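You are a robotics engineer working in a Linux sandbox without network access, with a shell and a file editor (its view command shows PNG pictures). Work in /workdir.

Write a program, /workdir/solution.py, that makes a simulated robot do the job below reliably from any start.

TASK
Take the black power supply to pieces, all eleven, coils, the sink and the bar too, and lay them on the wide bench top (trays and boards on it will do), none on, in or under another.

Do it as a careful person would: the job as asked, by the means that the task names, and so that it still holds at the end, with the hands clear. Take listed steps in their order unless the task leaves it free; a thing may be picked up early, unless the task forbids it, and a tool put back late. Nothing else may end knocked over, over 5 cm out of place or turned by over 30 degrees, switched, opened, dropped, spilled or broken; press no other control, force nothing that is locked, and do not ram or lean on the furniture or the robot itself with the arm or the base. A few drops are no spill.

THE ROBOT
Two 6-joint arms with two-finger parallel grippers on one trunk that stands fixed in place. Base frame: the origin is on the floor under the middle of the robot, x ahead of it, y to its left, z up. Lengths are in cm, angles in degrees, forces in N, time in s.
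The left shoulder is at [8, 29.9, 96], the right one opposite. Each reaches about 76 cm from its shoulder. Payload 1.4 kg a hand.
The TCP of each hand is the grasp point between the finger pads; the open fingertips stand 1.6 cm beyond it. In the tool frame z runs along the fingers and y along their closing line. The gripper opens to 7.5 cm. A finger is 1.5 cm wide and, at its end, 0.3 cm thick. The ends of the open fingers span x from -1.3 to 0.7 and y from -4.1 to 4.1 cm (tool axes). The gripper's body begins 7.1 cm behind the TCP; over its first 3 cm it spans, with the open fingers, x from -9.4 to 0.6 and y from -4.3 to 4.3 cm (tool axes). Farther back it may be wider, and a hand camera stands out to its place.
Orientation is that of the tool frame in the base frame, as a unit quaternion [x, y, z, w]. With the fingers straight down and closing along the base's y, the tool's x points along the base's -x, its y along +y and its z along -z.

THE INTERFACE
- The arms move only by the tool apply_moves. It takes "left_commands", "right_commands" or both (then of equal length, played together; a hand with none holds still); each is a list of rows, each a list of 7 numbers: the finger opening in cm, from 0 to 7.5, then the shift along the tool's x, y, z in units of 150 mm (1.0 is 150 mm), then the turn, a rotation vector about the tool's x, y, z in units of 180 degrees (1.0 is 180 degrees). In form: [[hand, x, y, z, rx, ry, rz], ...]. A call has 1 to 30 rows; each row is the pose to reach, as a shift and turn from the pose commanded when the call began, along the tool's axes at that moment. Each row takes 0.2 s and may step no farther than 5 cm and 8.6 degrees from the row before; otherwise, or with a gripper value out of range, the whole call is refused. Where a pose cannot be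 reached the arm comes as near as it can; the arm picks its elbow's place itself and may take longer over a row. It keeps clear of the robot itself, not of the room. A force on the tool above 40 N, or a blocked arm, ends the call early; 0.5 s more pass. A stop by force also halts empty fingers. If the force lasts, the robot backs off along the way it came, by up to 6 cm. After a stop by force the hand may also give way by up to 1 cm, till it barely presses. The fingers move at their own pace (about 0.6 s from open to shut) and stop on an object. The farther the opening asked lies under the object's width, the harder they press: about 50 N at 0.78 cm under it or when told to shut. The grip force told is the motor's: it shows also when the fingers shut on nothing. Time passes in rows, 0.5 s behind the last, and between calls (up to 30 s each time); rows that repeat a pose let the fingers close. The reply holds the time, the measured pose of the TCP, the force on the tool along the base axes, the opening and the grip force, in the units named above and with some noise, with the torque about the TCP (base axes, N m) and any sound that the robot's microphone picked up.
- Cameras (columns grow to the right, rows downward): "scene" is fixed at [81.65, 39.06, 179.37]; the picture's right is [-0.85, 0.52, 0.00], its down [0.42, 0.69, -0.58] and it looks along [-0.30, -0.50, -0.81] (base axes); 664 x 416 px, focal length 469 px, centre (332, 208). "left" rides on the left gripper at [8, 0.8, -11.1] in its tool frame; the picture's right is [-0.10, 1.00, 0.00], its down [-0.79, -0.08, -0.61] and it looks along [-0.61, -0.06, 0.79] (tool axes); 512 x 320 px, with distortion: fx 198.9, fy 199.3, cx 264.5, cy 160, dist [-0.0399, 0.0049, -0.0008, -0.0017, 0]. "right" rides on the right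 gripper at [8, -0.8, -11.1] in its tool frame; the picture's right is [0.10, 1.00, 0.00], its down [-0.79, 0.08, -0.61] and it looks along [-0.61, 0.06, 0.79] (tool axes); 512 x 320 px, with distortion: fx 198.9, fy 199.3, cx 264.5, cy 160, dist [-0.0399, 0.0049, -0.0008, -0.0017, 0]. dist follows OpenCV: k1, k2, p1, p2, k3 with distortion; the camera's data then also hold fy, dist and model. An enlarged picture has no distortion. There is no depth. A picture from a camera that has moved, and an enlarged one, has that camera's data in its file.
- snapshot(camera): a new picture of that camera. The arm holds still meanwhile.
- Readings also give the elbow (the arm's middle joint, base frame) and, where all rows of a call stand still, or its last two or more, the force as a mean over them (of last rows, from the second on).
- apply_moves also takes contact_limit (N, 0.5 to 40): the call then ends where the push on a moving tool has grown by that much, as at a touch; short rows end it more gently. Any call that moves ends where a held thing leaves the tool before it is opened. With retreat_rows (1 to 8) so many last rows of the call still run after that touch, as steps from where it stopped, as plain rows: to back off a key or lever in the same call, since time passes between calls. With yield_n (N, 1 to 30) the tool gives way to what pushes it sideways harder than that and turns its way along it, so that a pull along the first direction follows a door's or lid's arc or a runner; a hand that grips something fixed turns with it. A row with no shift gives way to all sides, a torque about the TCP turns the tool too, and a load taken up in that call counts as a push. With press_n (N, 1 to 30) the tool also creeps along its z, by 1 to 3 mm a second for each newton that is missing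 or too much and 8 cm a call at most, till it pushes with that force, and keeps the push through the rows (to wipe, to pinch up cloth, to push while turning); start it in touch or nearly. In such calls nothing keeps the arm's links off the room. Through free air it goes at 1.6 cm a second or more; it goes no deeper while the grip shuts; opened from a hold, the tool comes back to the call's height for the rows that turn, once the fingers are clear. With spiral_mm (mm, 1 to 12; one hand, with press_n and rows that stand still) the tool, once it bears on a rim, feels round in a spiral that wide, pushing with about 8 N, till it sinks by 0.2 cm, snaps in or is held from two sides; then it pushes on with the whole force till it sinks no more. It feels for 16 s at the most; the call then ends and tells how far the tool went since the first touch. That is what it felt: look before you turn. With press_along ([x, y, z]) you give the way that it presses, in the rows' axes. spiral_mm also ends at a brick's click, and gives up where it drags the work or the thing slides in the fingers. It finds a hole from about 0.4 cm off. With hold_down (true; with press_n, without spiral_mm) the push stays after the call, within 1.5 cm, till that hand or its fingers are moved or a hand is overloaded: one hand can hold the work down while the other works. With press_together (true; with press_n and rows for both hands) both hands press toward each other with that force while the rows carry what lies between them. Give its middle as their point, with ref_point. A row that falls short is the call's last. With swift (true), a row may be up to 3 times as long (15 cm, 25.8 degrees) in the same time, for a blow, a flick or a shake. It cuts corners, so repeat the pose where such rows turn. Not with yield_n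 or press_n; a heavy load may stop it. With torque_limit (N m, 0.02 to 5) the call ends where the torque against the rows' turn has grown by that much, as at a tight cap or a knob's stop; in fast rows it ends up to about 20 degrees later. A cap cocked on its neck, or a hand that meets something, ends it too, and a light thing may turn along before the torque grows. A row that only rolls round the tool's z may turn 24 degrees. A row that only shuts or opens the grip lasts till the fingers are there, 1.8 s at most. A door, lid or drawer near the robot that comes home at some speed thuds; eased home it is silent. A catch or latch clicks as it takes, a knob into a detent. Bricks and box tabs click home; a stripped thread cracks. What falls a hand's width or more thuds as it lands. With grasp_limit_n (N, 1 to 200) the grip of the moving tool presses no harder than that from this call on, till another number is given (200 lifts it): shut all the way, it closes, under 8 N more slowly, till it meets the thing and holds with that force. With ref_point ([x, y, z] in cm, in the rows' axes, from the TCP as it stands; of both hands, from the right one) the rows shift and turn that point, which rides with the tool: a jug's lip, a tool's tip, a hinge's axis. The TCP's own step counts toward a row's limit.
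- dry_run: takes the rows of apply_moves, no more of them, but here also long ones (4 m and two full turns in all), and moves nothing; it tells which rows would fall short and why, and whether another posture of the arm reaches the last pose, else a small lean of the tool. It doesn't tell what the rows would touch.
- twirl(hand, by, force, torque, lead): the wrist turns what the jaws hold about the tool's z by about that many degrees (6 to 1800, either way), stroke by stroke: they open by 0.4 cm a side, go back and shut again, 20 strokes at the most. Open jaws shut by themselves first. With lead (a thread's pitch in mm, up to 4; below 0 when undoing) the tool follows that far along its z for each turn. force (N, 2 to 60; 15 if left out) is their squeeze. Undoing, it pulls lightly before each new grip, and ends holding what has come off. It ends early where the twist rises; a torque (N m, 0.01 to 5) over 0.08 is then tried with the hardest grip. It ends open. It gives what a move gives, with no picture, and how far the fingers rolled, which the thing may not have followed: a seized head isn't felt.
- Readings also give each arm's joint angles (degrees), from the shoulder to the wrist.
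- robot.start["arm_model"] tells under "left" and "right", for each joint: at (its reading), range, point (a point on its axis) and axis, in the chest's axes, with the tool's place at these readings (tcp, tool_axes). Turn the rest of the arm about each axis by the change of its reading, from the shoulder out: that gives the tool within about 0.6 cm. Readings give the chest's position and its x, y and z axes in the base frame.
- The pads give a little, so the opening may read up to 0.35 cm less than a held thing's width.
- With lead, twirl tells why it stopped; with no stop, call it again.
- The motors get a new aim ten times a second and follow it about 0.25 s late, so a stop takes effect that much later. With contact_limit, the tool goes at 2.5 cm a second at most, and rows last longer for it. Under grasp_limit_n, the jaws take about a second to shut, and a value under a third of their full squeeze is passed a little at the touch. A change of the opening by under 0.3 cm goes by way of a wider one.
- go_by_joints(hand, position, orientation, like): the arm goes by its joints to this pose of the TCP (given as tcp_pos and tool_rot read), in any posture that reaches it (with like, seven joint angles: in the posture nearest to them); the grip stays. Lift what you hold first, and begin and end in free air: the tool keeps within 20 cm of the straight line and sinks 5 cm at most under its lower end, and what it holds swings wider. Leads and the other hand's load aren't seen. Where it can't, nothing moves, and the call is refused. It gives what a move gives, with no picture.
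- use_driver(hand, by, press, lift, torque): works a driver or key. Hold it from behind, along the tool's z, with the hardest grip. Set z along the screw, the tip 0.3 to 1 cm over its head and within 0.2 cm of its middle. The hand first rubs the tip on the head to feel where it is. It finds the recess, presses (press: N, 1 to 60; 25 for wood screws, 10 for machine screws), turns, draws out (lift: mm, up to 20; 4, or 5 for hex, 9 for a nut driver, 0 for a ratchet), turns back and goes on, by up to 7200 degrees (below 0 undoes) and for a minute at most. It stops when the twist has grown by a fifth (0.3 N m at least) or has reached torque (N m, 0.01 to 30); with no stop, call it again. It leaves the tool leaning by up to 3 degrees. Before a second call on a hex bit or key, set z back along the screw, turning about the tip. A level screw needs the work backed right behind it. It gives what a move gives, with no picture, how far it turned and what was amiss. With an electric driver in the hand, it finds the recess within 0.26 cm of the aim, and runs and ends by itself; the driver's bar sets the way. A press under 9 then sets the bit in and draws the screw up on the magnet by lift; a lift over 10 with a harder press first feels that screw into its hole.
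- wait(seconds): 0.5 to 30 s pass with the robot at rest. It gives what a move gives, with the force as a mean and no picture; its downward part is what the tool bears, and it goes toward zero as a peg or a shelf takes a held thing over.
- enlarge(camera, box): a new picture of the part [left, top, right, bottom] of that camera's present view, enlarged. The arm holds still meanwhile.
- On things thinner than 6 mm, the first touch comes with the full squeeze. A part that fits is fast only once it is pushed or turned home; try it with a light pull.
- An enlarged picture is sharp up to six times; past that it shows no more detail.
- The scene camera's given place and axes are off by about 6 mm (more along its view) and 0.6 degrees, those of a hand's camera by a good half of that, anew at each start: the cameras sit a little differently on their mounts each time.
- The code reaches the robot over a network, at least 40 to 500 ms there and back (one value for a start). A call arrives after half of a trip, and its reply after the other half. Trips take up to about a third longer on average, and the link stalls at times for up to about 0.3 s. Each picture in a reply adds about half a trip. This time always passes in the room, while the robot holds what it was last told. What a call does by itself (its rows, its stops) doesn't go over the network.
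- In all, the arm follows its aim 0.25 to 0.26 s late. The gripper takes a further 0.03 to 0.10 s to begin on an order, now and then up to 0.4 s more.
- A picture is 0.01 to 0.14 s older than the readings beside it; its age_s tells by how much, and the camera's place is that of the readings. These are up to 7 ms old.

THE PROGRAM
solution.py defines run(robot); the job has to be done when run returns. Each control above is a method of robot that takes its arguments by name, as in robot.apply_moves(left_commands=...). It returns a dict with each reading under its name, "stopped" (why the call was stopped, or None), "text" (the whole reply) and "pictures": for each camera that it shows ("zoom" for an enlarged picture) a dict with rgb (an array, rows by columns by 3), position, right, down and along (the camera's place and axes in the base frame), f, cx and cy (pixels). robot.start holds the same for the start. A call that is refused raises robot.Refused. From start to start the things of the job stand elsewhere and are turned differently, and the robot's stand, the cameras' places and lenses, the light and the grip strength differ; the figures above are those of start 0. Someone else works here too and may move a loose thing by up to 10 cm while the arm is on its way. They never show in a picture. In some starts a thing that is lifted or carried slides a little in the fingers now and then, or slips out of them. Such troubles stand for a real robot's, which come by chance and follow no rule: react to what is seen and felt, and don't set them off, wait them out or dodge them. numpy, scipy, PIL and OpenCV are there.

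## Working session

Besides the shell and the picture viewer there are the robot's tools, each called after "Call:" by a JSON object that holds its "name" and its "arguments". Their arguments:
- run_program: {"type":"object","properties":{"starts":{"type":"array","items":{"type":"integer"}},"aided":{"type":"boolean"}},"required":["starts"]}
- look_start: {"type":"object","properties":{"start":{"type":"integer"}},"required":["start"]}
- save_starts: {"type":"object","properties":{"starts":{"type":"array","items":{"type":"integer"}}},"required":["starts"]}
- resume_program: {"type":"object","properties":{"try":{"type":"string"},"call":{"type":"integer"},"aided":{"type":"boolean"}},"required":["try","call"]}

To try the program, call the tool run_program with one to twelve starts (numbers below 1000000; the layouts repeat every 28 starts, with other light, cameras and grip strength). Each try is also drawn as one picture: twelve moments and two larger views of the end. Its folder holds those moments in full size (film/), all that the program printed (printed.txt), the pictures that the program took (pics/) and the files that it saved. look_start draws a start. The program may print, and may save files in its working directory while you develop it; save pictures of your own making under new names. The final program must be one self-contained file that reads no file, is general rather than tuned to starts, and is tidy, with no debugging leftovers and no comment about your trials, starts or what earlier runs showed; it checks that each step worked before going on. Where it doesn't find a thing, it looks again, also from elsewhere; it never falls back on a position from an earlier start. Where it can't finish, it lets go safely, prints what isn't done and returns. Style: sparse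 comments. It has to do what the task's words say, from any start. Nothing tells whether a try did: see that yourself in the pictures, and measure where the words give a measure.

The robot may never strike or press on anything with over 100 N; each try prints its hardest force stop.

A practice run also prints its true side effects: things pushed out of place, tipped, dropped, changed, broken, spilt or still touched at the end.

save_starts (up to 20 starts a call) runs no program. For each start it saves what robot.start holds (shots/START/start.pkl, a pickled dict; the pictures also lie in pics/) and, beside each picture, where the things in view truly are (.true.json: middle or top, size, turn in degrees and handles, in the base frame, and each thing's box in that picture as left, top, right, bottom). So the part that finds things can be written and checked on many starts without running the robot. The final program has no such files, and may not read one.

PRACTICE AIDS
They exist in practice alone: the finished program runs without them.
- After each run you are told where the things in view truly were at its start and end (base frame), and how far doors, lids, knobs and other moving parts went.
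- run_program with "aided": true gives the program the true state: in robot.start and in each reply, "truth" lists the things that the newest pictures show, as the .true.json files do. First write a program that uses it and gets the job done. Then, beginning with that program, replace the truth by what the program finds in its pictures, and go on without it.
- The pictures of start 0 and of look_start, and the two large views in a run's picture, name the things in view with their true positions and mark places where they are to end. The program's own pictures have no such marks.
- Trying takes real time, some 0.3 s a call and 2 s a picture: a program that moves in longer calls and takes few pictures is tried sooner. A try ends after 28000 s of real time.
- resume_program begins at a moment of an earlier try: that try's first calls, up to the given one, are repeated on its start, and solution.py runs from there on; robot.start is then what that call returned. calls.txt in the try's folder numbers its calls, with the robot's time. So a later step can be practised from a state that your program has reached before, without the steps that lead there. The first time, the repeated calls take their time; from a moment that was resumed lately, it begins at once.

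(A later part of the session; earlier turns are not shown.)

```bash
cd /workdir && cat src/d_job.py
```

```text
COILS = ["coils", "second coil"]
STEPS = ["far screw", "near screw", "hood", "fan", "bar", "sink", *COILS, "core", "board"]
# The finger pads' place in the supply's frame, the hand's turn against it, its leans, its opening, the piece's width.
GRIPS = {
    "fan": ((-3.1, -5.5, 6.3), 0, (15, 20), 4.2, 2.4),
    "bar": ((4.3, -3.6, 6.3), 90, (20, 24), 5.2, 3.8),
    "sink": ((4.2, 2.0, 4.8), 90, (20, 24, 28, 32, 36), 2.5, 1.15),
    "coils": ((4.3, -3.5, 3.8), 90, (20, 24), 6.0, 4.7),
    "core": ((4.3, -3.6, 3.8), 90, (20, 24), 5.2, 3.7),
    "board": ((0, 2.0, 3.1), 90, (22, 26, 30), 4.8, 3.3),
}
# Ways up that clear the tabs of the chassis.
WAYS_OUT = {"coils": [(0, 0.2, 4.3), (0, 0.7, 5.3)], "board": [(0, -1, 4.5)]}
# Where the right hand holds the supply down, from which ways, and how hard.
ON_BOARD = ((5.8, 2, 1.0), (177, 170, 163), 15)
ON_FLOOR = ((4.3, -3.55, 0.2), (154, 160), 22)
HOLDER_ROOM = (0, 22, -16, 9, 0, 1)
TAB = (0, 0, 10.0)
WALL = (2.5, -6.9, 7.7)
CARRY_Z = BENCH_Z + 10.8
HOOD_REACH = 64.5
SCREW_HOLDS = 850
FOUND = 0.45
# Swing and tilt of the three views that a place is searched from.
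SIDES = ((-65, 33), (50, 28), (10, 10))


def carried_points(p, R, load, width):
    """Points of the load and of the lower part of the hand, from the TCP."""
    axes, size = box_axes(load)
    body = load[0] + lattice(*[(0, s, 2 if abs(a[2]) > 0.7 else 7) for a, s in zip(axes, size)]) @ axes
    tool = np.vstack([hand_points(w, 1.5) for w in (width / 2, width + 1.6)]) @ R.T
    return body - p, np.unique(tool[tool[:, 2] < 11], axis=0)


def grips_on(hull, parts, play):
    """Grips across a thing's faces, some askew: the TCP, the tool's axes, the width, the opening and a merit."""
    grips = []
    for box, k in itertools.product([hull] + parts * (len(parts) > 1), range(3)):
        axes, (width, *size) = (np.roll(v, -k, 0) for v in box_axes(box))
        if width > 6.9:
            continue
        half = np.array(size) / 2
        steps = np.maximum(half[:, None] - [0.1, 0.8, 1.5, 9], 0)
        places = np.array(list(itertools.product(*[np.unique([-s, s]) for s in steps])))
        pads, inset = box.mean(0) + places @ axes[1:], (half - np.abs(places)).min(1)
        solid = box_distance(pads + np.array([[-0.5], [0.5]])[..., None] * width * axes[0], parts).max(0) < 0.2
        for side, skew in lattice((-1, 1, 2), (-40, 40, 5)):
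            square = np.c_[np.cross(side * axes[0], axes[1]), side * axes[0], axes[1]]
            Rs = square @ rot(1, range(0, 360, 15)) @ rot(0, skew)
            fine = solid & (inset > min(width / 2 * np.tan(np.radians(abs(skew))), max(half.min() - 0.5, 0.5)))
            for R in Rs[(Rs[:, 2, 2] < -0.1) & (Rs[:, 2, 0] > -0.5)]:
                opening = play + min(width + abs(skew) / 15, np.abs(axes @ R[:, 1]) @ [width, *size] + abs(skew) / 60)
                merits = (-2.5 * np.exp(-inset / 0.6) - norm((pads - hull.mean(0))[:, :2]) - abs(skew) / 10
                          - 2.5 * (1 + R[2, 2]) - 2 * abs(R[2, 1]))
                grips += [(pad - R @ PAD, R, width, min(opening, 7.5), m) for pad, m in zip(pads[fine], merits[fine])]
    return [np.array(v) for v in zip(*grips)]


class Job:
    def __init__(self, robot):
        self.belief = Filter()
        self.left, self.right = (Arm(robot, name, self.belief) for name in ("left", "right"))
        self.left.other, self.right.other = self.right, self.left
        self.bench = Bench()
        self.turned = dict.fromkeys(SCREWS, 0)
        self.work_pose = self.gap = self.holding = self.pressing = self.crowded = None
        self.loose, self.spotted, self.missing, self.failures = set(), set(), {}, Counter()
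        self.astray, self.past, self.tried, self.set_down = {}, [], [], set()
        self.blocked, self.unchecked = [], []

    @property
    def todo(self):
        return [name for name in STEPS if name not in self.bench.laid and name not in self.missing]

    @property
    def seated(self):
        names = [name for name in self.todo if name not in self.astray]
        return [name for name in names if name != "second coil" or "coils" in names]

    @property
    def closed(self):
        return "hood" in self.todo

    def world(self, points):
        R, t = self.belief.supply
        return np.asarray(points, float) @ R.T + t

    def grip_pose(self, point, turn, lean, roll=0, part=PAD):
        R = hand(self.belief.x[44] + turn, lean, roll)
        return self.world(point) - R @ part, R

    def known(self):
        unseen = [corners((x - 5, x + 5, y - 5, y + 5, BENCH_Z, BENCH_Z + 4))
                  for name, (x, y, _) in self.missing.items() if name in self.set_down]
        return [self.world(corners(HOOD if self.closed else SHELL)), *self.bench.laid.values(), *unseen, *self.blocked]

    def local(self, points):
        R, t = self.belief.supply
        return (points - t) @ R

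    def from_supply(self, cam):
        R, t = self.belief.supply
        return cam.into(R.T, -t @ R)

    def in_supply(self, point, within=1):
        return box_distance(point, self.known()[:1]) < within

    def on_bare_bench(self, box):
        middle, foreign = box.mean(0), self.bench.foreign(self.known(), 3)
        shaded = self.in_supply(middle, 7.5) and middle[0] < self.belief.x[42] + 8
        return on_bench(box) and middle[0] > self.bench.edge + 0.5 and (shaded or not self.bench.at(foreign, middle))

    def seat(self, name):
        return self.world(BODIES[name].hull + BODIES[name].seat)

    def fixed(self):
        parts = [part for name in self.seated for part in BODIES[name].parts_in(self.seat(name))]
        return [self.world(corners(box)) for box in CHASSIS + SMALL_CAPS * ("board" in self.seated)] + parts

    def solids(self):
        return self.fixed() + list(self.bench.laid.values())

    # Looking

    def measure_hand(self, arm):
        """Measures the fingertips before several backgrounds, till two results agree."""
        tips = []
        for x, y in ((38, 40), (36, 46), (42, 33), (42, 48), (32, 36), (32, 50)):
            arm.travel([x, y * arm.sign, 93], hand(0, 4), 7.5)
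            tip = measure_tips(arm, arm.enlarge([160, 80, 384, 220]))
            note('tip', arm.name, None if tip is None else arm.cam_axes.T @ tip + arm.cam_at)  # DEV
            if tip is not None:
                tips.append(tip)
                alike = [other for other in tips if norm(other - tip) < 0.2]
                if len(alike) > 1:
                    tips = alike
                    break
        if not tips:
            raise Trouble("the fingertips cannot be made out")
        arm.tip_seen = np.median(tips, 0)

    def sight(self, arm, reach=4, turn=8):
        """Finds the supply in a new picture and corrects the filter; False where it isn't seen."""
        belief = self.belief
        pic = arm.photo(self.world(corners(SHELL)), 6 + 5 * reach).pic
        cam, image = belief.predict(arm, pic)[0], brightness(pic)
        turns = np.arange(-turn, turn + 1, 4 if turn < 20 else 6)
        spread = np.diag([1.5, 1.5, 1.5, 4, 4, 4]) ** 2
        if self.closed:
            score, matched = match_hood(cam, image, reach, turns, 0.15 if reach < 8 else 0.3)
            model, tries = HOOD_EDGES, [fit_hood(c, image, spread) for c in (matched, cam)]
        else:
            shape = open_supply([name for name in PIECES if name in self.seated])
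            score, matched = match_shape(cam, shape, reach, turns, 0.4 if reach < 8 else 0.7)
            model = shape.edges(matched.c)
            tries = [fit_edges(c, image, model, spread, (10, 6, 3, 2, 2)) for c in (matched, cam)]
        seen, fits, info = max(tries, key=lambda fit: fit[1].sum())
        noise = np.linalg.inv(info + 1e-3 * np.eye(6))
        share = fits.sum() / max(seen.inside(seen.project(model[0])).sum(), 150)
        note('sight', arm.name[0], 'score %.2f share %.2f surprise %.1f' % (score, share, belief.surprise(arm, seen, noise)), seen.c - belief.predict(arm, pic)[0].c); keep(arm, pic, 'sight', seen=(seen.R, seen.c), todo=list(self.todo))  # DEV
        if share < 0.3 or score < 0.28 and share < 0.6:
            return False
        if belief.surprise(arm, seen, noise) > 25:
            belief.loosen_supply(8, 30)
            if belief.surprise(arm, seen, noise) > 60:
                return False
        belief.update(arm, seen, noise)
        if not self.closed and not self.astray:
            self.past.append((seen, [corners(box) for box in shape.boxes + shape.screens]))
        return True

    def view(self, cam, name, others):
        past = [(self.from_supply(old), [self.world(box) for box in then]) for old, then in self.past]
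        loose, body = list(self.bench.laid.values()) + others, BODIES[name]
        return View(cam, body, self.fixed(), loose, body.parts_in(self.seat(name)), past, self.bench)

    def find_supply(self, arm):
        guess = self.belief.x[42:].copy()
        for x, y in ((0, 0), (0, 15), (0, -15), (10, 0), (-10, 0)):
            self.belief.x[42:44] = guess[:2] + [x, y]
            self.belief.loosen_supply(10, 40)
            arm.travel(*arm.viewpoint(self.world(6 * UP), 38), 7.5)
            if self.sight(arm, 24 if self.closed else 15, 180 if self.closed else 48):
                return
        self.belief.x[42:] = guess
        raise Trouble("the supply is not to be seen")

    def look(self, arm, swing=0):
        for _ in range(2):
            arm.travel(*arm.viewpoint(self.world(5 * UP), 27, swing), 7.5)
            if self.sight(arm):
                return
            self.find_supply(arm)
        raise Trouble("the supply cannot be made out")

    def memorize(self, sides):
        """Pictures of the supply, to tell later where a piece has fallen in it."""
        for side in sides:
            self.left.travel(*self.left.viewpoint(self.world(3 * UP), 36, *side), 7.5)
            self.sight(self.left)

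    def survey(self, arm, y, x=None, swing=0):
        x = self.bench.edge + 15 if x is None else max(x, 32)
        arm.travel(*arm.viewpoint(np.array([x, y, BENCH_Z]), 43, swing), 7.5)
        pic = arm.enlarge([0, 0, 512, 320])
        self.bench.add_view(Camera(pic, *arm.camera_pose(pic)), self.known())
        keep(arm, pic, 'survey', known=self.known(), bare=self.bench.bare.copy())  # DEV

    def prepare(self):
        for arm in (self.right, self.left):
            self.measure_hand(arm)
        self.belief.x[42:] = 46, 10, -90
        self.find_supply(self.left)
        for swing in (-40, 0, 40):
            self.look(self.left, swing)
        x, y = self.belief.x[42:44]
        for back, swing in ((4, 0), (10, 50), (18, -50), (26, 50)):
            if self.bench.edge is None:
                self.survey(self.left, y + 18, x - back, swing)
        if self.bench.edge is None:
            raise Trouble("the bench's edge is not to be seen")
        x = max(self.bench.edge + 10.3, 42)
        y = max(30 - np.sqrt(max(50.3 ** 2 - (x - 6) ** 2, 200)), 2)
        self.survey(self.left, y - 5, x)
        clutter = self.bench.distance(self.bench.seen & ~self.bench.bare & (self.bench.cells[..., 0] > x - 6))
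        spots = np.array([(x, y + k) for k in (0, 3, -3, 6, 9, 12)])
        room = self.bench.at(clutter, spots)
        spot = spots[np.argmax(room >= min(8, room.max()))]
        self.work_pose = np.r_[spot, max(self.left.bearing(spot) - 80, -100)]
        cells = self.bench.cells[self.bench.bare & (self.bench.cells[..., 0] > self.bench.edge + 3.5)]
        area = np.sum((cells[:, 1] > spot[1] + 10) & (norm(cells[:, :2] - [6, 30]) < 56)) * Bench.STEP ** 2
        self.gap = np.interp(area, (450, 750), (1.8, 2.8))
        note('area', area, self.gap)  # DEV
        note('edge', self.bench.edge, 'work', self.work_pose, room)  # DEV

    # Handling

    def park(self, arm):
        arm.travel([28, 38 * arm.sign, 100], hand(0, 5))

    def nearer_arm(self, points):
        """The arm on the side of these points; the other is parked."""
        arm = self.left if np.mean(points, 0)[1] > self.work_pose[1] - 9 else self.right
        self.park(arm.other)
        return arm

    def hover(self, arm, grip, opening):
        """Brings the hand over a grip on the supply, and looks once more from there."""
        before, R = self.grip_pose(*grip)
        for height in (FREE_AIR, FREE_AIR + 3):
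            p = before + (height - lowest(before, R)) * UP
            arm.travel(p, arm.leaned(p, R), opening)
            if self.sight(arm, 3) and norm(self.grip_pose(*grip)[0] - before) < 2:
                return self.grip_pose(*grip)
        raise Trouble("the supply has moved")

    def descend(self, arm, p, R, up=UP):
        arm.move([(p + 3 * up, R)], step=2)
        arm.settle(p + 3 * up, R)
        arm.approach(p, R, step=1, hold=1, contact_limit=15)
        if norm(arm.pose()[0] - p) > 1.1 or arm.settle(p, R) > 0.8:
            note('short by', self.belief.supply[0].T @ (arm.pose()[0] - p), to_rv(arm.pose()[1] @ R.T), arm.get('ft_force'), arm.get('joint angles'), arm.other.get('joint angles')); keep(arm, arm.enlarge([0, 0, 512, 320]), 'short')  # DEV
            raise Trouble("something is in the hand's way")

    def close_on(self, arm, width, slack=0.45):
        arm.grip(0)
        if abs(arm.width - width) > slack:
            raise Trouble("the grip missed")

    def check_hold(self, arm, width, stop):
        if arm.width < max(width - 0.5, 0.1) or "left the tool" in (stop or ""):
            raise Trouble("it slipped")

    def let_go(self, arm):
        arm.grip(arm.width + 1.6)
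        arm.load = None
        arm.rise()

    def choose_grip(self, arms, tip, turns, leans, ways):
        """The most upright grip that can be taken along every way (a turn and a shift)."""
        best = (-np.inf,)
        for rank, arm in enumerate(arms):
            for turn in turns:
                for lean in leans:
                    p, R = self.grip_pose(tip, turn, lean)
                    margin = arm.margin(np.array([p + by for _, by in ways]), np.array([rz(a) @ R for a, _ in ways]))
                    merit = min(margin.min(), 12) - lean / 20 - 4 * rank
                    if margin.min() > 0 and merit > best[0]:
                        best = merit, arm, (tip, turn, lean)
        if len(best) == 1:
            raise Trouble("the supply is out of reach")
        return best[1:]

    def arrange(self, aside=0):
        """Slides the supply to where both arms can work on it."""
        for _ in range(4):
            self.look(self.left)
            miss = self.work_pose + [0, aside, 0] - self.belief.x[42:]
            miss[2] = wrap(miss[2])
            if norm(miss[:2]) < 2.2 and abs(miss[2]) < 7:
                return
            tip = TAB if self.closed else WALL
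            lever = self.world(tip) - self.world(np.zeros(3))
            ways = [(t * miss[2], np.r_[t * miss[:2], 0] + rz(t * miss[2]) @ lever - lever)
                    for t in np.linspace(0, 1, 6)]
            above = [(a, by + 3.5 * UP) for a, by in (ways[0], ways[-1])]
< truncated lines 310-739 >
...n COILS)):  # The search cannot thread a coil on the core.
                seen = np.mean([view.score(body, self.belief.supply[0][None], seat.mean(0)[None]) for view in views])
                if seen > max(score - 0.7, -0.1) and box_distance(seat.mean(0), others) > 0:
                    score, box = seen + 0.7, seat
        note('seek', name, arm.name, centre, reach, '%.2f' % score, box.mean(0), box_axes(box)[0][:, 2]); [keep(arm, c.pic, 'seek', boxes=body.parts_in(box), args=(name, c.R, c.c, self.solids() + others, centre, reach), play=play) for c in cams]  # DEV
        return score, box

    def candidates(self, arm, name, centres, others):
        """Rough finds about these places: a clear one at once, the two best of the rest at the end."""
        found = []
        for centre in centres:
            centre[0] = np.clip(centre[0], max(self.bench.edge + 5, 32), self.bench.edge + 28)
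            if norm(centre[:2] - [6, 30 * arm.sign]) < 70:
                found.append(self.seek(arm, name, centre, 13, others))
                if found[-1][0] > 1:
                    yield found.pop()
        yield from [f for f in sorted(found, key=lambda f: -f[0])[:2] if f[0] > FOUND / 2]

    def find(self, arm, name, others):
        """Seeks the piece from where it was last known back to the supply, then all round; its box or None."""
        if name in self.spotted | self.set_down:
            score, box = self.seek(arm, name, self.astray[name], 4, others)
            if score > (0.6 * FOUND if name in self.set_down and self.on_bare_bench(box) else 2 * FOUND):
                return box
        last, guess = np.r_[self.astray[name][:2], BENCH_Z + 3], (FOUND / 3, None)
        home = last if name in self.set_down else self.world(3 * UP)
        line = np.linspace(home, last, int(norm(last - home) / 16 + 1.55))[::-1]
        for centres in (line, last + 18 * rz(np.arange(0, 360, 60))[..., 0]):
            for first, rough in self.candidates(arm, name, centres, others):
                score, box = self.seek(arm, name, rough.mean(0), 4, others)
                likely = name not in self.set_down if self.in_supply(box.mean(0)) else self.on_bare_bench(box)
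                if score > (FOUND if likely else 2 * FOUND):
                    return box
                merit = min((first + score) / 2, 1.5 * score)
                if likely and norm((box - rough).mean(0)) < 2.5 and merit > guess[0]:
                    guess = merit, box
            if guess[0] > 0.8 * FOUND:
                break
        return guess[1]

    def work_free(self, arm, box):
        """Raises what is held a little, to the side where it clears the tabs of the chassis."""
        (p, R), slack, width = arm.aim(), arm.lag(), arm.width
        points = self.local(BODIES[arm.load].rim @ box_axes(box)[0] + box.mean(0)) + np.outer(range(2, 9), UP)[:, None]
        walls = [corners(wall) for wall in CHASSIS]
        aside = max(lattice((0, 0, 1), (-2, 2, 9), (0, 0, 1)),
                    key=lambda by: min(box_distance(points + by, walls).min(), 0.5) - 0.1 * norm(by))
        aside = self.belief.supply[0] @ aside
        way = [(p + by, R) for by in (UP, 2 * UP + aside, 3.3 * UP + aside)]
        self.check_hold(arm, width, arm.move(way, step=0.6, hold=1))
        note('free', aside, arm.lag() - slack, arm.get('ft_force'), arm.width)  # DEV
        if arm.lag() - slack > 2.4:
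            arm.move([(p, R)], step=0.6)
            arm.load = None
            raise Trouble("it is stuck")
        return aside

    def come_over(self, arm, name, box, others, p, R):
        """Brings the hand above p; gives the shift of the piece's box as it is seen from there."""
        top, middle = p + max(max(FREE_AIR, box[:, 2].max() + 2) - lowest(p, R), 0) * UP, self.local(box.mean(0))
        arm.travel(top, arm.leaned(top, R), 7.5)
        if name == "hood":
            return 0
        if self.in_supply(box.mean(0), 3) and self.sight(arm, 3):
            return self.world(middle) - box.mean(0)
        return self.register(arm, name, box, others, 1)[1]

    def plan_push(self, arm, body, box, obstacles):
        """A level stroke of the shut fingers that shoves a thing toward bare bench: start, end, tool axes; or None."""
        field, parts, middle = Field(obstacles, box.mean(0), 20), body.parts_in(box), box.mean(0)
        clutter = self.bench.foreign(self.known() + [box], 4)
        room, fingers = self.bench.room(self.known()), hand_points(0, 1)
        inner, steps, best = body.inner @ box_axes(box)[0] + middle, np.arange(-7, 11, 0.5), (-np.inf,)
        for angle in self.belief.x[44] + np.arange(0, 360, 30):
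            ahead, aside, _ = rz(angle).T
            moved = inner + np.outer(range(20), ahead)[:, None]
            need = np.argmax(np.r_[self.bench.at(room, moved).min(1) > 2, True])
            free = np.argmax(np.r_[self.bench.at(clutter, moved).max(1) > BENCH_Z + 5, True]) - 2
            jam = field.sunk(moved[:need + 1] + 0.3 * UP)
            free, jam = min(free, np.argmax(np.r_[jam > jam[0] + 0.02, True]) + 2), jam.max()
            if ahead[0] < -0.45 or free < 2:
                continue
            for turn, lean, offset, depth in lattice((0, 270, 4), (0, 45, 4), (-0.4, 0.4, 5), (-0.25, 0.3, 3)):
                R = hand(angle + turn, lean)
                touch = middle + offset * body.size.max() * aside + depth * np.ptp(box[:, 2]) * UP
                line = touch + np.outer(steps, ahead) - R @ TIP
                points = line[:, None] + fingers @ R.T
                apart = box_distance(points, parts).min(1)
                start = np.argmax(apart < 0.45) - 1
                if apart.min() > -0.45 or start < 0:
                    continue
                down = points[start] + np.outer(range(8), UP)[:, None]
                spare = min(field.at(down).min(), box_distance(down, parts).min())
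                clear = (field.at(points) > 0.2) & (points[..., 2] > self.bench.at(clutter, points))
                length = min(np.argmin(np.r_[clear[start:].all(1), False]) / 2 - 1.5, need + 1, free, 11)
                p, end = line[start], line[start] + (length + 1) * ahead
                merit = (length - 1.3 * need - 25 * jam - 4 * abs(offset) - 2 * depth - 7 * np.exp(-spare / 0.3)
                         - 4 * sum(norm(p - q) < 2 for q, _ in self.tried))
                if (spare > 0.1 and length > 1 and merit > best[0]
                        and arm.margin(np.array([p, p + 3 * UP, end]), np.array([R] * 3)).min() > 2):
                    best = merit, p, end, R
        return best[1:] or None

    def push(self, arm, name, box, others):
        """Shoves a piece that gives no grip; False where that cannot be done either."""
        plan = self.plan_push(arm, BODIES[name], box, self.solids() + others)
        if plan is None:
            return False
        start, end, R = plan
        self.tried.append((start, R))
        note('push', name, self.local(start), self.local(end), self.belief.supply[0].T @ R[:, 2])  # DEV
        self.park(arm.other)
        shift = self.come_over(arm, name, box, others, start + 3 * UP, R)
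        arm.grip(0)
        self.descend(arm, start + shift, R)
        arm.approach(end + shift, R, step=0.5, contact_limit=14)
        there = arm.pose()[0]
        arm.approach(there + unit(start - end) * 0.7 + 0.3 * UP, R, step=0.7)
        self.astray[name] = box.mean(0) + there - start
        self.spotted.discard(name)
        self.failures[name] += 1
        self.belief.loosen_supply(2, 6)
        return True

    def best_pick(self, arms, name, box, others):
        """An arm and its grip, or None. The second arm and narrow openings are for when nothing else is good."""
        best = (-np.inf, None)
        for (spare, play), arm in itertools.product(((0.05, 1.4), (-0.1, 0.8)), arms):
            if best[0] < -5:
                plan = self.plan_pick(arm, box, BODIES[name].parts_in(box), self.solids() + others, spare, play)
                if plan and plan[0] - arms.index(arm) > best[0]:
                    best = plan[0] - arms.index(arm), (arm, plan)
        return best[1]

    def pick_up(self, arm, plan, name, box, others):
        _, p, R, up, width, opening = plan
        self.tried.append((p, R))
        note('pick', name, arm.name, '%.1f' % plan[0], 'pad', p + R @ PAD - box.mean(0), 'along', R[:, 2], 'close', R[:, 1], 'up', up, '%.1f %.1f' % (width, opening))  # DEV
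        shift = self.come_over(arm, name, box, others, p + 3 * up, R)
        p, box = p + shift, box + shift
        arm.grip(opening + 0.8 * (name == "hood"))
        self.descend(arm, p, R, up)
        arm.grip(0)
        if not 0.45 * width < arm.width < opening - 0.2:
            raise Trouble("the grip missed")
        arm.load, (p, R) = name, arm.pose()
        self.spotted.clear()
        self.set_down.discard(name)
        if name == "hood":
            self.lift(arm, p, R, box - UP, [2 * up])
        else:
            swing = min(p[2] - norm(box - p).max() * np.clip(3.2 - np.trace(levelling(box, -R[:, 2])), 0, 1),
                        box[:, 2].min(), lowest(p, R) + 2)
            self.lift(arm, p, R, swing * UP[None], [self.work_free(arm, box)])
        self.lay(arm, p, R, box, others)
        self.tried.clear()
        self.confirm(arm, name)
        self.park(arm)

    def put_off(self, name):
        self.missing[name] = self.astray.pop(name)
        self.tried.clear()

    def recover(self):
        """Finds what is astray, and moves a piece of it that does not lie apart on the bench."""
        seeker, boxes = self.nearer_arm(list(self.astray.values())), {}
        for name in list(self.astray):
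            box = self.find(seeker, name, list(boxes.values()))
            if box is None and boxes:  # Another piece may hide it.
                continue
            if box is None or self.failures[name] > 7:
                self.put_off(name)
            else:
                boxes[name], self.astray[name] = box, box.mean(0)
                self.spotted.add(name)
        for name, laid in self.bench.laid.items():
            lower = [box for n, box in boxes.items() if n in self.set_down and box[:, 2].max() < laid[:, 2].max() + 0.5]
            if not self.bench.apart(laid, lower):  # It may have been put on a piece that someone had moved.
                self.astray = {name: self.bench.laid.pop(name).mean(0), **self.astray}
                self.set_down.add(name)
                return
        seats = [self.seat(name) for name in boxes]
        near = 1.8 if "hood" in boxes else 0.7
        if all(box_distance(box, seats).max() < near and self.failures[name] < 3 for name, box in boxes.items()):
            self.astray.clear()
            self.spotted.clear()
            return
        for name, box in sorted(boxes.items(), key=lambda item: -item[1][:, 2].max()):
            others = [b for n, b in boxes.items() if n != name and n in self.astray]
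            taken = self.known() + others + [self.world(corners(HOLDER_ROOM))] * ("board" in self.seated)
            if on_bench(box) and self.bench.room(taken)[self.bench.cover(box)].min() > 0.7:
                self.bench.laid[name] = upright(box)
                del self.astray[name]
                continue
            first = self.crowded.other if self.crowded else self.right if name == "hood" else seeker
            shove = name != "hood" and self.failures[name] in (4, 6)
            pick = None if shove else self.best_pick([first, first.other], name, box, others)
            if pick and pick[0] is not seeker:
                self.park(seeker)
                box = self.seek(seeker.other, name, box.mean(0), 4, others)[1]
                pick = self.best_pick([seeker.other], name, box, others)
                self.park(seeker.other)
            if pick:
                return self.pick_up(*pick, name, box, others)
            if on_bench(box) and np.trace(levelling(box)) > 2.985 and self.bench.apart(box, self.known() + others):
                self.bench.laid[name] = upright(box)
                del self.astray[name]
        boxes = {name: box for name, box in boxes.items() if name in self.astray}
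        for name, box in boxes.items():
            if self.push(seeker, name, box, [b for n, b in boxes.items() if n != name]):
                return self.park(seeker)
        self.park(seeker)
        if self.astray:
            raise Trouble("it cannot be got at")

    def step(self):
        name = next(iter(self.todo), None)
        if self.work_pose is None:
            self.prepare()
        elif name is None:
            self.review()
        elif self.astray:
            self.release()
            self.recover()
        elif name in SCREWS:
            self.unscrew(name)
        elif name == "hood":
            self.lift_hood()
        elif name == "second coil":
            self.part_coils()
        else:
            self.take_out(name)

    def back_off(self):
        """Puts down what a hand still holds, notes what may be astray, and takes both hands clear."""
        self.blocked = []
        for arm in (self.left, self.right):
            if arm is self.right and self.holding:
                self.release()
                continue
            if arm.load:
                pair = arm.load == "coils" and not self.astray
                self.astray.update(dict.fromkeys(COILS if pair else [arm.load], arm.pose()[0]))
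            if arm.opening == 0 and arm.width > 0.1:
                arm.move([arm.pose()], step=0.6)
                if arm.load:
                    arm.shift(-min(lowest(*arm.pose()) - BENCH_Z, 14) * UP, step=0.5, contact_limit=6)
            arm.load = None
            if arm.opening == 0:
                arm.grip(arm.width + 1.4)
            self.park(arm)
        name = self.todo[0] if self.todo and not self.astray else None
        if name in self.loose or self.turned.get(name, 0) > SCREW_HOLDS:
            self.astray = dict.fromkeys(COILS if name == "coils" else [name], self.seat(name).mean(0))

    def attempt(self, action):
        name = [*self.astray, *self.todo, "the last check"][0]
        try:
            action()
            return True
        except Exception as trouble:
            print(f"{name}: {trouble}")
            self.failures[name] += 1
            return False

    def take_clear(self):
        return any(self.attempt(self.back_off) for _ in range(3))

    def work(self):
        while (self.todo or self.unchecked) and max(self.failures.values(), default=0) < 10:
            if not self.attempt(self.step) and not self.take_clear():
                return


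def run(robot):
    job = Job(robot)
    job.work()
    if job.missing:
        job.astray, job.missing, job.failures = job.missing, {}, Counter()
        job.work()
    left = job.todo + list(job.missing) + ["the last check"] * bool(job.unchecked)
    left += ["taking the hands clear"] * (not job.take_clear())
    print("Not done: " + ", ".join(left) if left else "Done.")
```

```bash
cd /workdir && sed -n 308,742p src/d_job.py
```

```text
                    for t in np.linspace(0, 1, 6)]
            above = [(a, by + 3.5 * UP) for a, by in (ways[0], ways[-1])]
            arm, grip = self.choose_grip([self.left, self.right], tip, range(0, 360, 90 if self.closed else 180),
                                         range(0 if self.closed else 20, 61, 10), ways + above)
            note('slide', arm.name, grip, miss)  # DEV
            if arm is self.right:
                self.park(self.left)
                self.look(arm)
            width = 3.15 if grip[1] % 180 else 0.25
            p, R = self.hover(arm, grip, width + 2)
            self.descend(arm, p, R)
            self.close_on(arm, width)
            relief = (8 if self.closed else 2) * UP
            way = [braced(p + by, rz(a) @ R, arm.sign, relief) for a, by in ways]
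            arm.move([(*way[0], 0.6), *way[1:], (p + ways[-1][1], rz(miss[2]) @ R, 0.6)], step=1.2, turn=5, hold=2)
            there, turned = arm.pose()
            angle = to_rv(turned @ R.T)[2]
            self.belief.x[42:] += np.r_[(there - p + lever - rz(angle) @ lever)[:2], angle]
            self.belief.loosen_supply(2, 6)
            self.let_go(arm)
            if arm is self.right:
                self.park(arm)
        raise Trouble("the supply will not slide")

    def hold_down(self, where):
        self.park(self.left)
        arm, (tip, turns, force) = self.right, where
        self.look(arm, 25)
        turn = max(turns, key=lambda a: min(arm.margin(*self.grip_pose(tip, a, 55, 90, TIP)), 8))
        p, R = self.grip_pose(tip, turn, 55, 90, TIP)
        back = rz(self.belief.x[44] + turn) @ [-5, 0, 3]
        arm.travel(p + back + (FREE_AIR - lowest(p + back, R)) * UP, R, 0)
        arm.move([(p + back, R)], step=2)
        self.holding = "near"
        if not self.sight(arm, 3) or norm(self.grip_pose(tip, turn, 55, 90, TIP)[0] - p) > 2:
            raise Trouble("the supply has moved")
        p, R = self.grip_pose(tip, turn, 55, 90, TIP)
        arm.move([(p + 1.4 * UP, R)], step=1.5)
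        arm.settle(p + 1.4 * UP, R, 0.15, 3)
        arm.shift(-1.7 * UP, step=0.5, hold=1)
        touch = arm.pose()[0]
        for most_give in (6.2, 5):
            self.pressing = [braced(touch - 0.5 * UP, R, arm.sign, -push * UP, most_give) for push in (7, force)]
            stop = arm.move(self.pressing, step=0.7, hold=2)
            if not stop:
                break
        note('held', self.belief.supply[0].T @ (touch - p), self.belief.supply[0].T @ (arm.pose()[0] - p), arm.get('ft_force'), arm.lag())  # DEV
        if stop or norm(arm.pose()[0] - p) > 1.3:
            raise Trouble("the supply is not held down")
        self.holding = where

    def release(self):
        if self.holding:
            arm, self.holding = self.right, None
            p, R = arm.pose()
            back = -6 * R[:, 2] * [1, 1, 0] + 3 * UP
            arm.move([(p + 1.2 * UP, R, 1.0), (p + back, R)], step=1.5)
            self.park(arm)

    def rank_spots(self, arm, p, R, load, width, known, gap, near=False):
        """Turns and places that would set the load (its corners, gripped at p, R) on bare bench, the best first."""
        room, heights = self.bench.room(known), self.bench.heights(self.known())
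        body, tool = carried_points(p, R, load, width)
        spots = self.bench.cells[::2, ::2][room[::2, ::2] > 1]
        spots = spots[(norm(spots[:, :2] - [6, 30 * arm.sign]) < 68) & (norm(spots[:, :2]) > 36)]
        if self.holding or "board" in self.todo[1:]:
            spots = spots[(spots[:, 1] - self.work_pose[1]) * arm.sign > (6 if arm is self.left else 30)]
        options = []
        for turn, tilt in lattice((-150, 150, 31), (0, 12, 2 if gap < 2.3 else 1)):
            T = rz(turn) @ from_rv(-tilt * R[:, 1])
            outline = body @ T.T
            gaps = self.bench.at(room, spots[:, None] + outline).min(1)
            fall = np.clip(outline[:, 2].min() - (tool @ T[2]).min() + 0.1, 0, 0.6)
            at, gaps = spots[gaps > 1.2] + (fall - outline[:, 2].min()) * UP, gaps[gaps > 1.2]
            points = at[:, None] + tool @ T.T
            clear = (points[..., 2] > np.maximum(self.bench.at(heights, points), BENCH_Z)).all(1)
            at, gaps = at[clear], gaps[clear]
            if len(at):
                margins = arm.margin(at + 2 * UP, np.tile(T @ R, (len(at), 1, 1)))
                aside = norm((at[:, None] + outline)[..., :2] - [self.bench.edge, self.work_pose[1]])
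                packing = -aside.max(1) if near else np.minimum(aside.min(1), 50)
                twist = np.abs(turn - arm.bearing(at) + arm.bearing(p))
                merit = (3 * np.minimum(gaps, gap) + 0.25 * packing + 0.05 * np.minimum(margins, 12)
                         - twist / 120 - tilt / 50 - 3 * fall)
                options += [(m, T, spot) for m, spot in zip(merit[margins > 2], at[margins > 2])]
        return [o[1:] for o in sorted(options, key=lambda o: -o[0])]

    def kept_free(self):
        """A place for the board, the last and the largest piece from inside."""
        if "board" in self.todo[1:]:
            tip, turn, leans, _, width = GRIPS["board"]
            (p, R), load = self.grip_pose(tip, turn, leans[0]), self.seat("board")
            for T, spot in self.rank_spots(self.left, p, R, load, width, self.known(), 2.4, True)[:1]:
                return [spot + (load - p) @ T.T]
        return []

    def carry_way(self, arm, points, spot, S):
        """Poses from where the hand is to above the spot, as low as the things on the way allow."""
        (start, now), heights = arm.pose(), self.bench.heights(self.known())
        rest, t = to_rv(S @ now.T)[2], np.linspace(0, 1, 25)
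        turns, square = t * rest, wrap(-90 - self.belief.x[44])
        if arm.load == "hood" and not self.astray:  # It stays square to the bench's edge till it is past the chassis.
            turns = np.interp(t, (0, 0.125, 0.375, 1), (0, square, square, rest))
        ps, Rs = start + t[:, None] * (spot - start) * [1, 1, 0], rz(turns - rest) @ S
        at = ps[:, None] + points @ tr(Rs)
        floor = np.maximum(self.bench.at(heights, at) + 1.5, BENCH_Z + 3)
        room = np.minimum.accumulate((at[..., 2] - floor).min(1)[::-1])[::-1]
        ps[:, 2] -= np.maximum(np.r_[0, 0, 0, room[:-3]], 0)
        return [(q, arm.leaned(q, T)) for q, T in zip(ps[3::3], Rs[3::3])]

    def choose_spot(self, arm, p, R, load):
        gap = 4 if arm.load == "hood" else self.gap
        pair = arm.load == "coils" and not self.astray
        kept = self.kept_free() if arm is self.left and arm.load != "board" else []
        turns = levelling(load), levelling(load, -R[:, 2])
        for turn, spared in [*itertools.product(turns, (kept, [])), (np.eye(3), [])]:
            S, box = turn @ R, p + (load - p) @ turn.T
            points = np.vstack(carried_points(p, S, box, arm.width)) @ S
            spots = self.rank_spots(arm, p, S, box, arm.width, self.known() + spared, gap, arm.load == "board")
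            for T, spot in spots[:600:6]:
                way = self.carry_way(arm, points, spot, T @ S)
                if min(arm.margin(*pose) for pose in way) > 0 and (
                        not pair or self.plan_parting(upright(spot + (box - p) @ T.T), 0.4)):
                    return way, spot, T @ S
        self.crowded = arm
        raise Trouble("there is no room on the bench")

    def lift(self, arm, p, R, load, way, step=0.9):
        """Takes the load along these shifts and on up, above the supply's walls."""
        width, top = arm.width, p + way[-1] * [1, 1, 0] + (CARRY_Z - load[:, 2].min()) * UP
        way = [(p + by, R) for by in way if arm.aim()[0][2] < p[2] + by[2] < top[2]]
        self.check_hold(arm, width, arm.move(way + [(top, arm.leaned(top, R))], step=step))

    def lay(self, arm, p, R, load, others=()):
        """Sets what was gripped at p, R down on a free spot, and on another where it lands too high."""
        name, width, self.blocked = arm.load, arm.width, list(others)
        for leeway in np.arange(3) + (2.2 if self.astray else 0.85):
            height = arm.aim()[0][2]
            way, spot, S = self.choose_spot(arm, p, R, load)
            note('lay', name, spot, 'turn', to_rv(S @ R.T))  # DEV
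            sag = np.clip(arm.lag(), 0, 3) * UP
            way = [(q + sag, T) for q, T in way + [(spot + 2.5 * UP, S)]]
            self.check_hold(arm, width, arm.move(way, step=2.5))
            self.check_hold(arm, width, arm.approach(spot - 0.3 * UP, S, step=0.6, hold=1))
            there, S = arm.pose()
            box = there + (load - p) @ R @ S.T
            note('down', there - spot, arm.get('ft_force'), arm.width)  # DEV
            if there[2] - spot[2] < leeway:
                self.astray.pop(name, None)
                self.bench.laid[name] = upright(box)
                self.blocked, self.unchecked = [], list(self.bench.laid)
                self.let_go(arm)
                return
            self.blocked.append(box)
            top = there + (height - there[2]) * UP
            arm.move([(there + 3 * UP, S), (top, arm.leaned(top, S))], step=1.5)
        raise Trouble("it cannot be set down")

    def register(self, arm, name, box, others, reach):
        """How well the piece shows about this box from where the hand is, and the shift that fits best."""
        view = self.view(arm.photo(box, 35), name, others)
        shifts = lattice((-reach, reach, 21), (-reach, reach, 21), (0, 0, 1))
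        scores = view.score(BODIES[name], np.tile(box_axes(box)[0].T, (len(shifts), 1, 1)), box.mean(0) + shifts)
        best = np.argmax(scores - 0.1 * norm(shifts))
        note('register', name, '%.2f' % scores[best], shifts[best]); keep(arm, view.cam.pic, 'register', boxes=BODIES[name].parts_in(box + shifts[best]))  # DEV
        return scores[best], shifts[best]

    def confirm(self, arm, name):
        """Checks that the piece lies where it was put; if not, it counts as astray."""
        box = self.bench.laid[name]
        arm.travel(*arm.viewpoint(box.mean(0), 22 + BODIES[name].size.max()), 7.5)
        del self.bench.laid[name]
        self.astray[name] = box.mean(0)
        self.set_down.add(name)
        score, shift = self.register(arm, name, box, [], 1.5)
        if score > FOUND and self.bench.apart(box, self.known()[:1]):
            self.bench.laid[name] = box + shift / 2
            del self.astray[name]
        else:
            self.failures[name] += 1

    def review(self):
        """Looks at every piece once more, as someone may have moved one."""
        self.release()
        self.park(self.right)
        self.look(self.left)
        self.bench.bare |= self.bench.once_bare
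        while self.unchecked and not self.astray:
            name = self.unchecked[-1]
            if name in self.bench.laid:
                self.confirm(self.nearer_arm(self.bench.laid[name]), name)
            self.unchecked.pop()

    # The steps

    def plan_strokes(self, axis):
        """The lean and the yaws that turn a screw farthest at one stroke."""
        plans = []
        for lean in (15, 25, 35):
            yaws = self.left.bearing(axis) + np.arange(-120, 121, 5)
            R = hand(yaws, lean)
            fine = self.left.margin(axis + 0.5 * UP - R[..., 2], R) > 7
            runs = np.cumsum(~fine)
            yaws = yaws[fine & (runs == runs[24])]
            if len(yaws) > 10:
                plans.append((np.ptp(yaws) - lean, lean, yaws[0], yaws[-1]))
        if not plans:
            raise Trouble("the screw is out of reach")
        return max(plans)[1:]

    def comes_up(self, arm):
        """Tries what is held with a light pull, and goes back where it is still fast."""
        aim = arm.aim()
        for by, least in ((1.1, 0.32), (0.9, 0.4)):
            height = min(arm.pose()[0][2], arm.aim()[0][2] + 0.1)
            arm.shift(by * UP, step=0.5)
            note('rise', by, arm.pose()[0][2] - height)  # DEV
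            if arm.pose()[0][2] < height + least:
                arm.move([aim], step=0.5)
                return False
        return True

    def unscrew(self, name):
        arm, head = self.left, np.r_[SCREWS[name], 9.45]
        self.arrange()
        self.survey(arm, self.work_pose[1] + 28)
        lean, first, last = self.plan_strokes(self.world(head))
        middle = (first + last) / 2
        note('strokes', lean, first, last)  # DEV
        self.descend(arm, *self.hover(arm, (head, middle - self.belief.x[44], lean), 3.2))

        def poses(a, b):
            axis = self.world(head) + min(self.turned[name], 1200) / 360 * 0.08 * UP
            return [(axis - R[:, 2], R) for R in hand(np.linspace(a, b, int(abs(b - a) / 20) + 2)[1:], lean)]

        arm.move(poses(middle, first), turn=25, swift=True)
        while self.turned[name] < 2400:
            arm.settle(*poses(first, first)[0], 0.15)
            self.close_on(arm, 1.2, 0.35)
            if arm.move(poses(first, last), turn=25, swift=True):
                raise Trouble("the screw jams")
            self.turned[name] += last - first
            p, R = arm.aim()
            if self.turned[name] > SCREW_HOLDS and self.comes_up(arm):
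                break
            arm.grip(3.2)
            arm.move(poses(last, first), turn=25, swift=True)
        else:
            raise Trouble("the screw does not come out")
        arm.load, load = name, self.world(head * [1, 1, 0] + corners((-0.9, 0.9, -0.9, 0.9, 8.1, 10.3)))
        self.lift(arm, p, R, load - 1.5 * UP, [2.5 * UP])
        self.lay(arm, p, R, load)
        self.confirm(arm, name)

    def lift_hood(self):
        if norm(self.belief.x[42:44] - [6, -30]) > HOOD_REACH:
            self.arrange(-4.5)
        self.park(self.left)
        for swing in (-25, 25, 0):
            self.look(self.right, swing)
        for y in (-22, -42):
            self.survey(self.right, y)
        arm, grip = self.choose_grip([self.right, self.left], TAB, (0, 90, 180, 270), range(10, 71, 5),
                                     [(0, k * UP) for k in (0, 5, 11.5)])
        note('hood', arm.name, grip)  # DEV
        if arm is self.left:
            self.park(self.right)
        self.look(arm)
        width = 3.15 if grip[1] % 180 else 0.25
        p, R = self.hover(arm, grip, width + 2.4)
        self.descend(arm, p, R)
        self.close_on(arm, width, 0.2 + width / 10)
        arm.load, load, (p, R) = "hood", self.seat("hood"), arm.pose()
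        self.belief.loosen_supply(0.5, 2)
        for height in (2, 4.5, 7.5, 10, 10.4):
            stop = arm.approach(p + height * UP, R, step=0.7, hold=1)
            note('hood up', arm.pose()[0] - p, to_rv(arm.pose()[1] @ R.T), arm.get('ft_force'), arm.width)  # DEV
            self.check_hold(arm, width, stop)
        if arm.pose()[0][2] < p[2] + 9:
            raise Trouble("the hood does not come off")
        self.lay(arm, p, R, load)
        self.confirm(arm, "hood")
        self.park(arm)

    def pull(self, arm, name):
        start, slack, width = arm.pose(), arm.lag(), arm.width
        for rise in (2.8, 1.2, 1.2, 1.2, 1.2, 1.2):
            if self.right.lag() > -1:
                self.right.move(self.pressing, step=0.7, hold=2)
                note('pressed again', self.right.lag(), self.right.get('ft_force'))  # DEV
            stop = arm.shift(rise * UP, step=0.3, hold=1)
            note('pull', arm.lag() - slack, arm.pose()[0][2] - start[0][2], arm.get('ft_force'), arm.width)  # DEV
            risen = arm.pose()[0][2] > start[0][2] + 1.2
            if "pop" in arm.reply["text"] or risen and arm.lag() - slack < 1.2 and arm.width > width - 0.5:
                self.loose.add(name)
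            if name in self.loose:
                arm.load = name
            self.check_hold(arm, width, stop)
            if risen and name in self.loose:
                return
        arm.move([start], step=0.5)
        raise Trouble("it does not come loose")

    def take_out(self, name):
        arm, (tip, turn, leans, opening, width) = self.left, GRIPS[name]
        where = ON_FLOOR if name == "board" else ON_BOARD
        if self.holding != where or self.right.adrift:
            self.release()
            self.arrange()
            self.memorize(SIDES[:2])
            self.hold_down(where)
        else:
            self.memorize(SIDES[:1])
        self.survey(arm, self.work_pose[1] + 28)
        self.look(arm, 20)
        _, grip = self.choose_grip([arm], tip, [turn], leans, [(0, 0 * UP), (0, 3 * UP)])
        p, R = self.hover(arm, grip, opening)
        self.descend(arm, p, R)
        if name == "bar":
            arm.grip(0)
            if arm.width > width + 0.45:
                arm.grip(opening)
                arm.shift(0.4 * UP)
        self.close_on(arm, width)
        p, R = arm.pose()
        load = self.world(corners(bounds(PIECES[name])))
        self.pull(arm, name)
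        self.belief.loosen_supply(0.3, 1)
        if name == "board":
            self.release()
        self.lift(arm, p, R, load, WAYS_OUT.get(name, [(0, 0, 0)]) @ self.belief.supply[0].T)
        self.lay(arm, p, R, load)
        if name != "coils":
            self.confirm(arm, name)

    def locate(self, arm, box, shape, reach, turns, step=0.2):
        """Where the shape, expected in the box, is seen from where the hand is."""
        cam = arm.photo(box, 10 + 8 * reach)
        axes, middle = box_axes(box)[0], np.r_[box.mean(0)[:2], box[:, 2].min()]
        R = rz(np.degrees(np.arctan2(axes[0, 1], axes[0, 0])))
        score, seen = match_shape(cam.into(R, middle), shape, reach, turns, step)
        R = cam.R.T @ seen.R
        found = (corners(bounds(shape.boxes)) - seen.c) @ R.T + cam.c
        note('locate %.2f' % score, found.mean(0) - box.mean(0), to_rv(R)[2]); keep(arm, cam.pic, 'locate', seen=(seen.R, seen.c), shape=shape.__dict__)  # DEV
        return score, found

    def plan_pick(self, arm, hull, parts, obstacles, spare=0.05, play=1.4):
        """The best grip on a loose thing: merit, the hand's pose, the way out, width and opening; or None."""
        obstacles = [box for box in obstacles if box_distance(hull.mean(0), [box]) < 18]
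        clutter = self.bench.foreign(self.known() + [hull], 4)
        grips = grips_on(hull, parts, play)
        ps, Rs, widths, openings, merits = grips
        tips = np.tile(lattice((-0.7, 0.6, 2), (-0.5, 0.5, 2), (0, TIP[2], 2)), (len(ps), 1, 1))
        tips[..., 1] *= openings[:, None]
        points = ps[:, None] + tips @ tr(Rs)
        rooms = np.minimum(box_distance(points, obstacles + parts), points[..., 2] - BENCH_Z).min(1)
        ps, Rs, widths, openings, merits, rooms = (v[rooms > spare] for v in (*grips, rooms))
        if not len(ps):
            return None
        margins = np.minimum(arm.margin(ps, Rs), arm.margin(ps + 3 * UP, Rs))
        merits = merits + np.where(margins > 5 * spare, 0.2 * np.minimum(margins, 12), -np.inf)
        for p, R in self.tried:
            merits -= 3 * ((norm(ps - p) < 1.5) & (norm(to_rv(Rs @ R.T)) < 25))
        hopes, best = merits - 7 * np.exp(-np.minimum(rooms, 0.7) / 0.3), (-np.inf,)
        for i in np.argsort(-hopes)[:1500]:
            if hopes[i] <= best[0] + 0.1:
                break
            p, R = ps[i], Rs[i]
            shut, wide = (p + hand_points(w, 0.8) @ R.T for w in (max(widths[i] - 0.3, 0), openings[i]))
            for up in (unit(UP - R[:, 1] * R[2, 1]), -R[:, 2]):
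                path = np.vstack([np.outer((0, 0.8, 1.6, 2.4), up), 3 * up + np.outer((0, 1, 2, 4), UP)])[:, None]
                room = min(clearance(wide + path, obstacles + parts), clearance(shut + path[::2], obstacles))
                merit, swept = merits[i] - 7 * np.exp(-min(room, 0.7) / 0.3), wide + path
                if room > spare and merit > best[0] and (swept[..., 2] > self.bench.at(clutter, swept)).all():
                    best = merit, p, R, up, widths[i], openings[i]
        return best if len(best) > 1 else None

    def plan_parting(self, pair, spare=0.05):
        """The best grip on one coil of the pair, that coil's box and the other's; or None."""
        others = [box for name, box in self.bench.laid.items() if name != "coils"] + self.known()[:1]
        plans = [(self.plan_pick(self.left, a, [a], others + [b], spare), a, b)
                 for a, b in itertools.permutations(halves(pair))]
        return max((plan for plan in plans if plan[0]), key=lambda plan: plan[0][0], default=None)

    def part_coils(self):
        arm, pair = self.left, self.bench.laid["coils"]
        shape = Shape(np.array(PIECES["coils"]) - [4.3, 4.3, -3.6, -3.6, 1.4, 1.4],
                      [e for x in (-1.25, 1.25) for e in outline(x - 0.62, x + 0.62, -1.15, 1.15, 3.7)])
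        if norm(arm.pose()[0] - pair.mean(0)) > 15:
            arm.travel(*arm.viewpoint(pair.mean(0), 24), 7.5)
        for _ in range(4):
            score, pair = self.locate(arm, pair, shape, 2, range(-12, 13, 4))
            plan = self.plan_parting(pair)
            if score < 0.3 or plan is None:
                self.astray = dict.fromkeys(COILS, self.bench.laid.pop("coils").mean(0))
                raise Trouble("the coils do not stand as they were put")
            (_, p, R, up, width, opening), taken, left = plan
            if norm(arm.pose()[0] - p - 4 * UP) < 2.5 and abs(to_rv(R @ arm.pose()[1].T)[2]) < 20:
                break
            top = p + (FREE_AIR - lowest(p, R)) * UP
            arm.travel(top, arm.leaned(top, R), opening)
            arm.move([(p + 4 * UP, arm.leaned(p + 4 * UP, R))])
        arm.grip(opening)
        self.descend(arm, p, R, up)
        self.close_on(arm, width)
        arm.load, self.bench.laid["coils"], (p, R) = "second coil", left, arm.pose()
        self.lift(arm, p, R, taken + 1.5 * UP, [3 * UP], 1.2)
        self.lay(arm, p, R, taken)
        self.confirm(arm, "second coil")
        self.confirm(arm, "coils")

    # Pieces that went astray

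    def seek(self, arm, name, centre, reach, others):
        """Looks at the place from three sides: how sure it is that the piece is there, and its box."""
        body, cams = BODIES[name], []
        half, beside = reach + body.size.max() / 3, name != "hood" and self.in_supply(centre, 6)
        for swing, tilt in SIDES:
            arm.travel(*arm.viewpoint(centre, 21 + half, swing * arm.sign, tilt), 7.5)
            tied = beside and self.sight(arm)
            cam = arm.photo(centre + corners((-half, half, -half, half, -2, 3)))
            cams.append((cam.into(*self.belief.supply), tied))
        if beside and not any(tied for _, tied in cams):
            self.find_supply(arm)
            raise Trouble("the supply has moved")
        cams, play = [self.from_supply(cam) for cam, _ in cams], 0.35 if all(tied for _, tied in cams) else 1
        score, box = search_hood(cams, centre) if name == "hood" else (0, None)
        if score < 0.52:
            views = [self.view(cam, name, others) for cam in cams]
            twins = name == "coils" and "second coil" in self.astray and not others
            score, box = search(body, views, self.solids() + others, centre, reach, play, twins)
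            for seat in map(self.seat, COILS * (name in COILS)):  # The search cannot thread a coil on the core.
                seen = np.mean([view.score(body, self.belief.supply[0][None], seat.mean(0)[None]) for view in views])
                if seen > max(score - 0.7, -0.1) and box_distance(seat.mean(0), others) > 0:
                    score, box = seen + 0.7, seat
```

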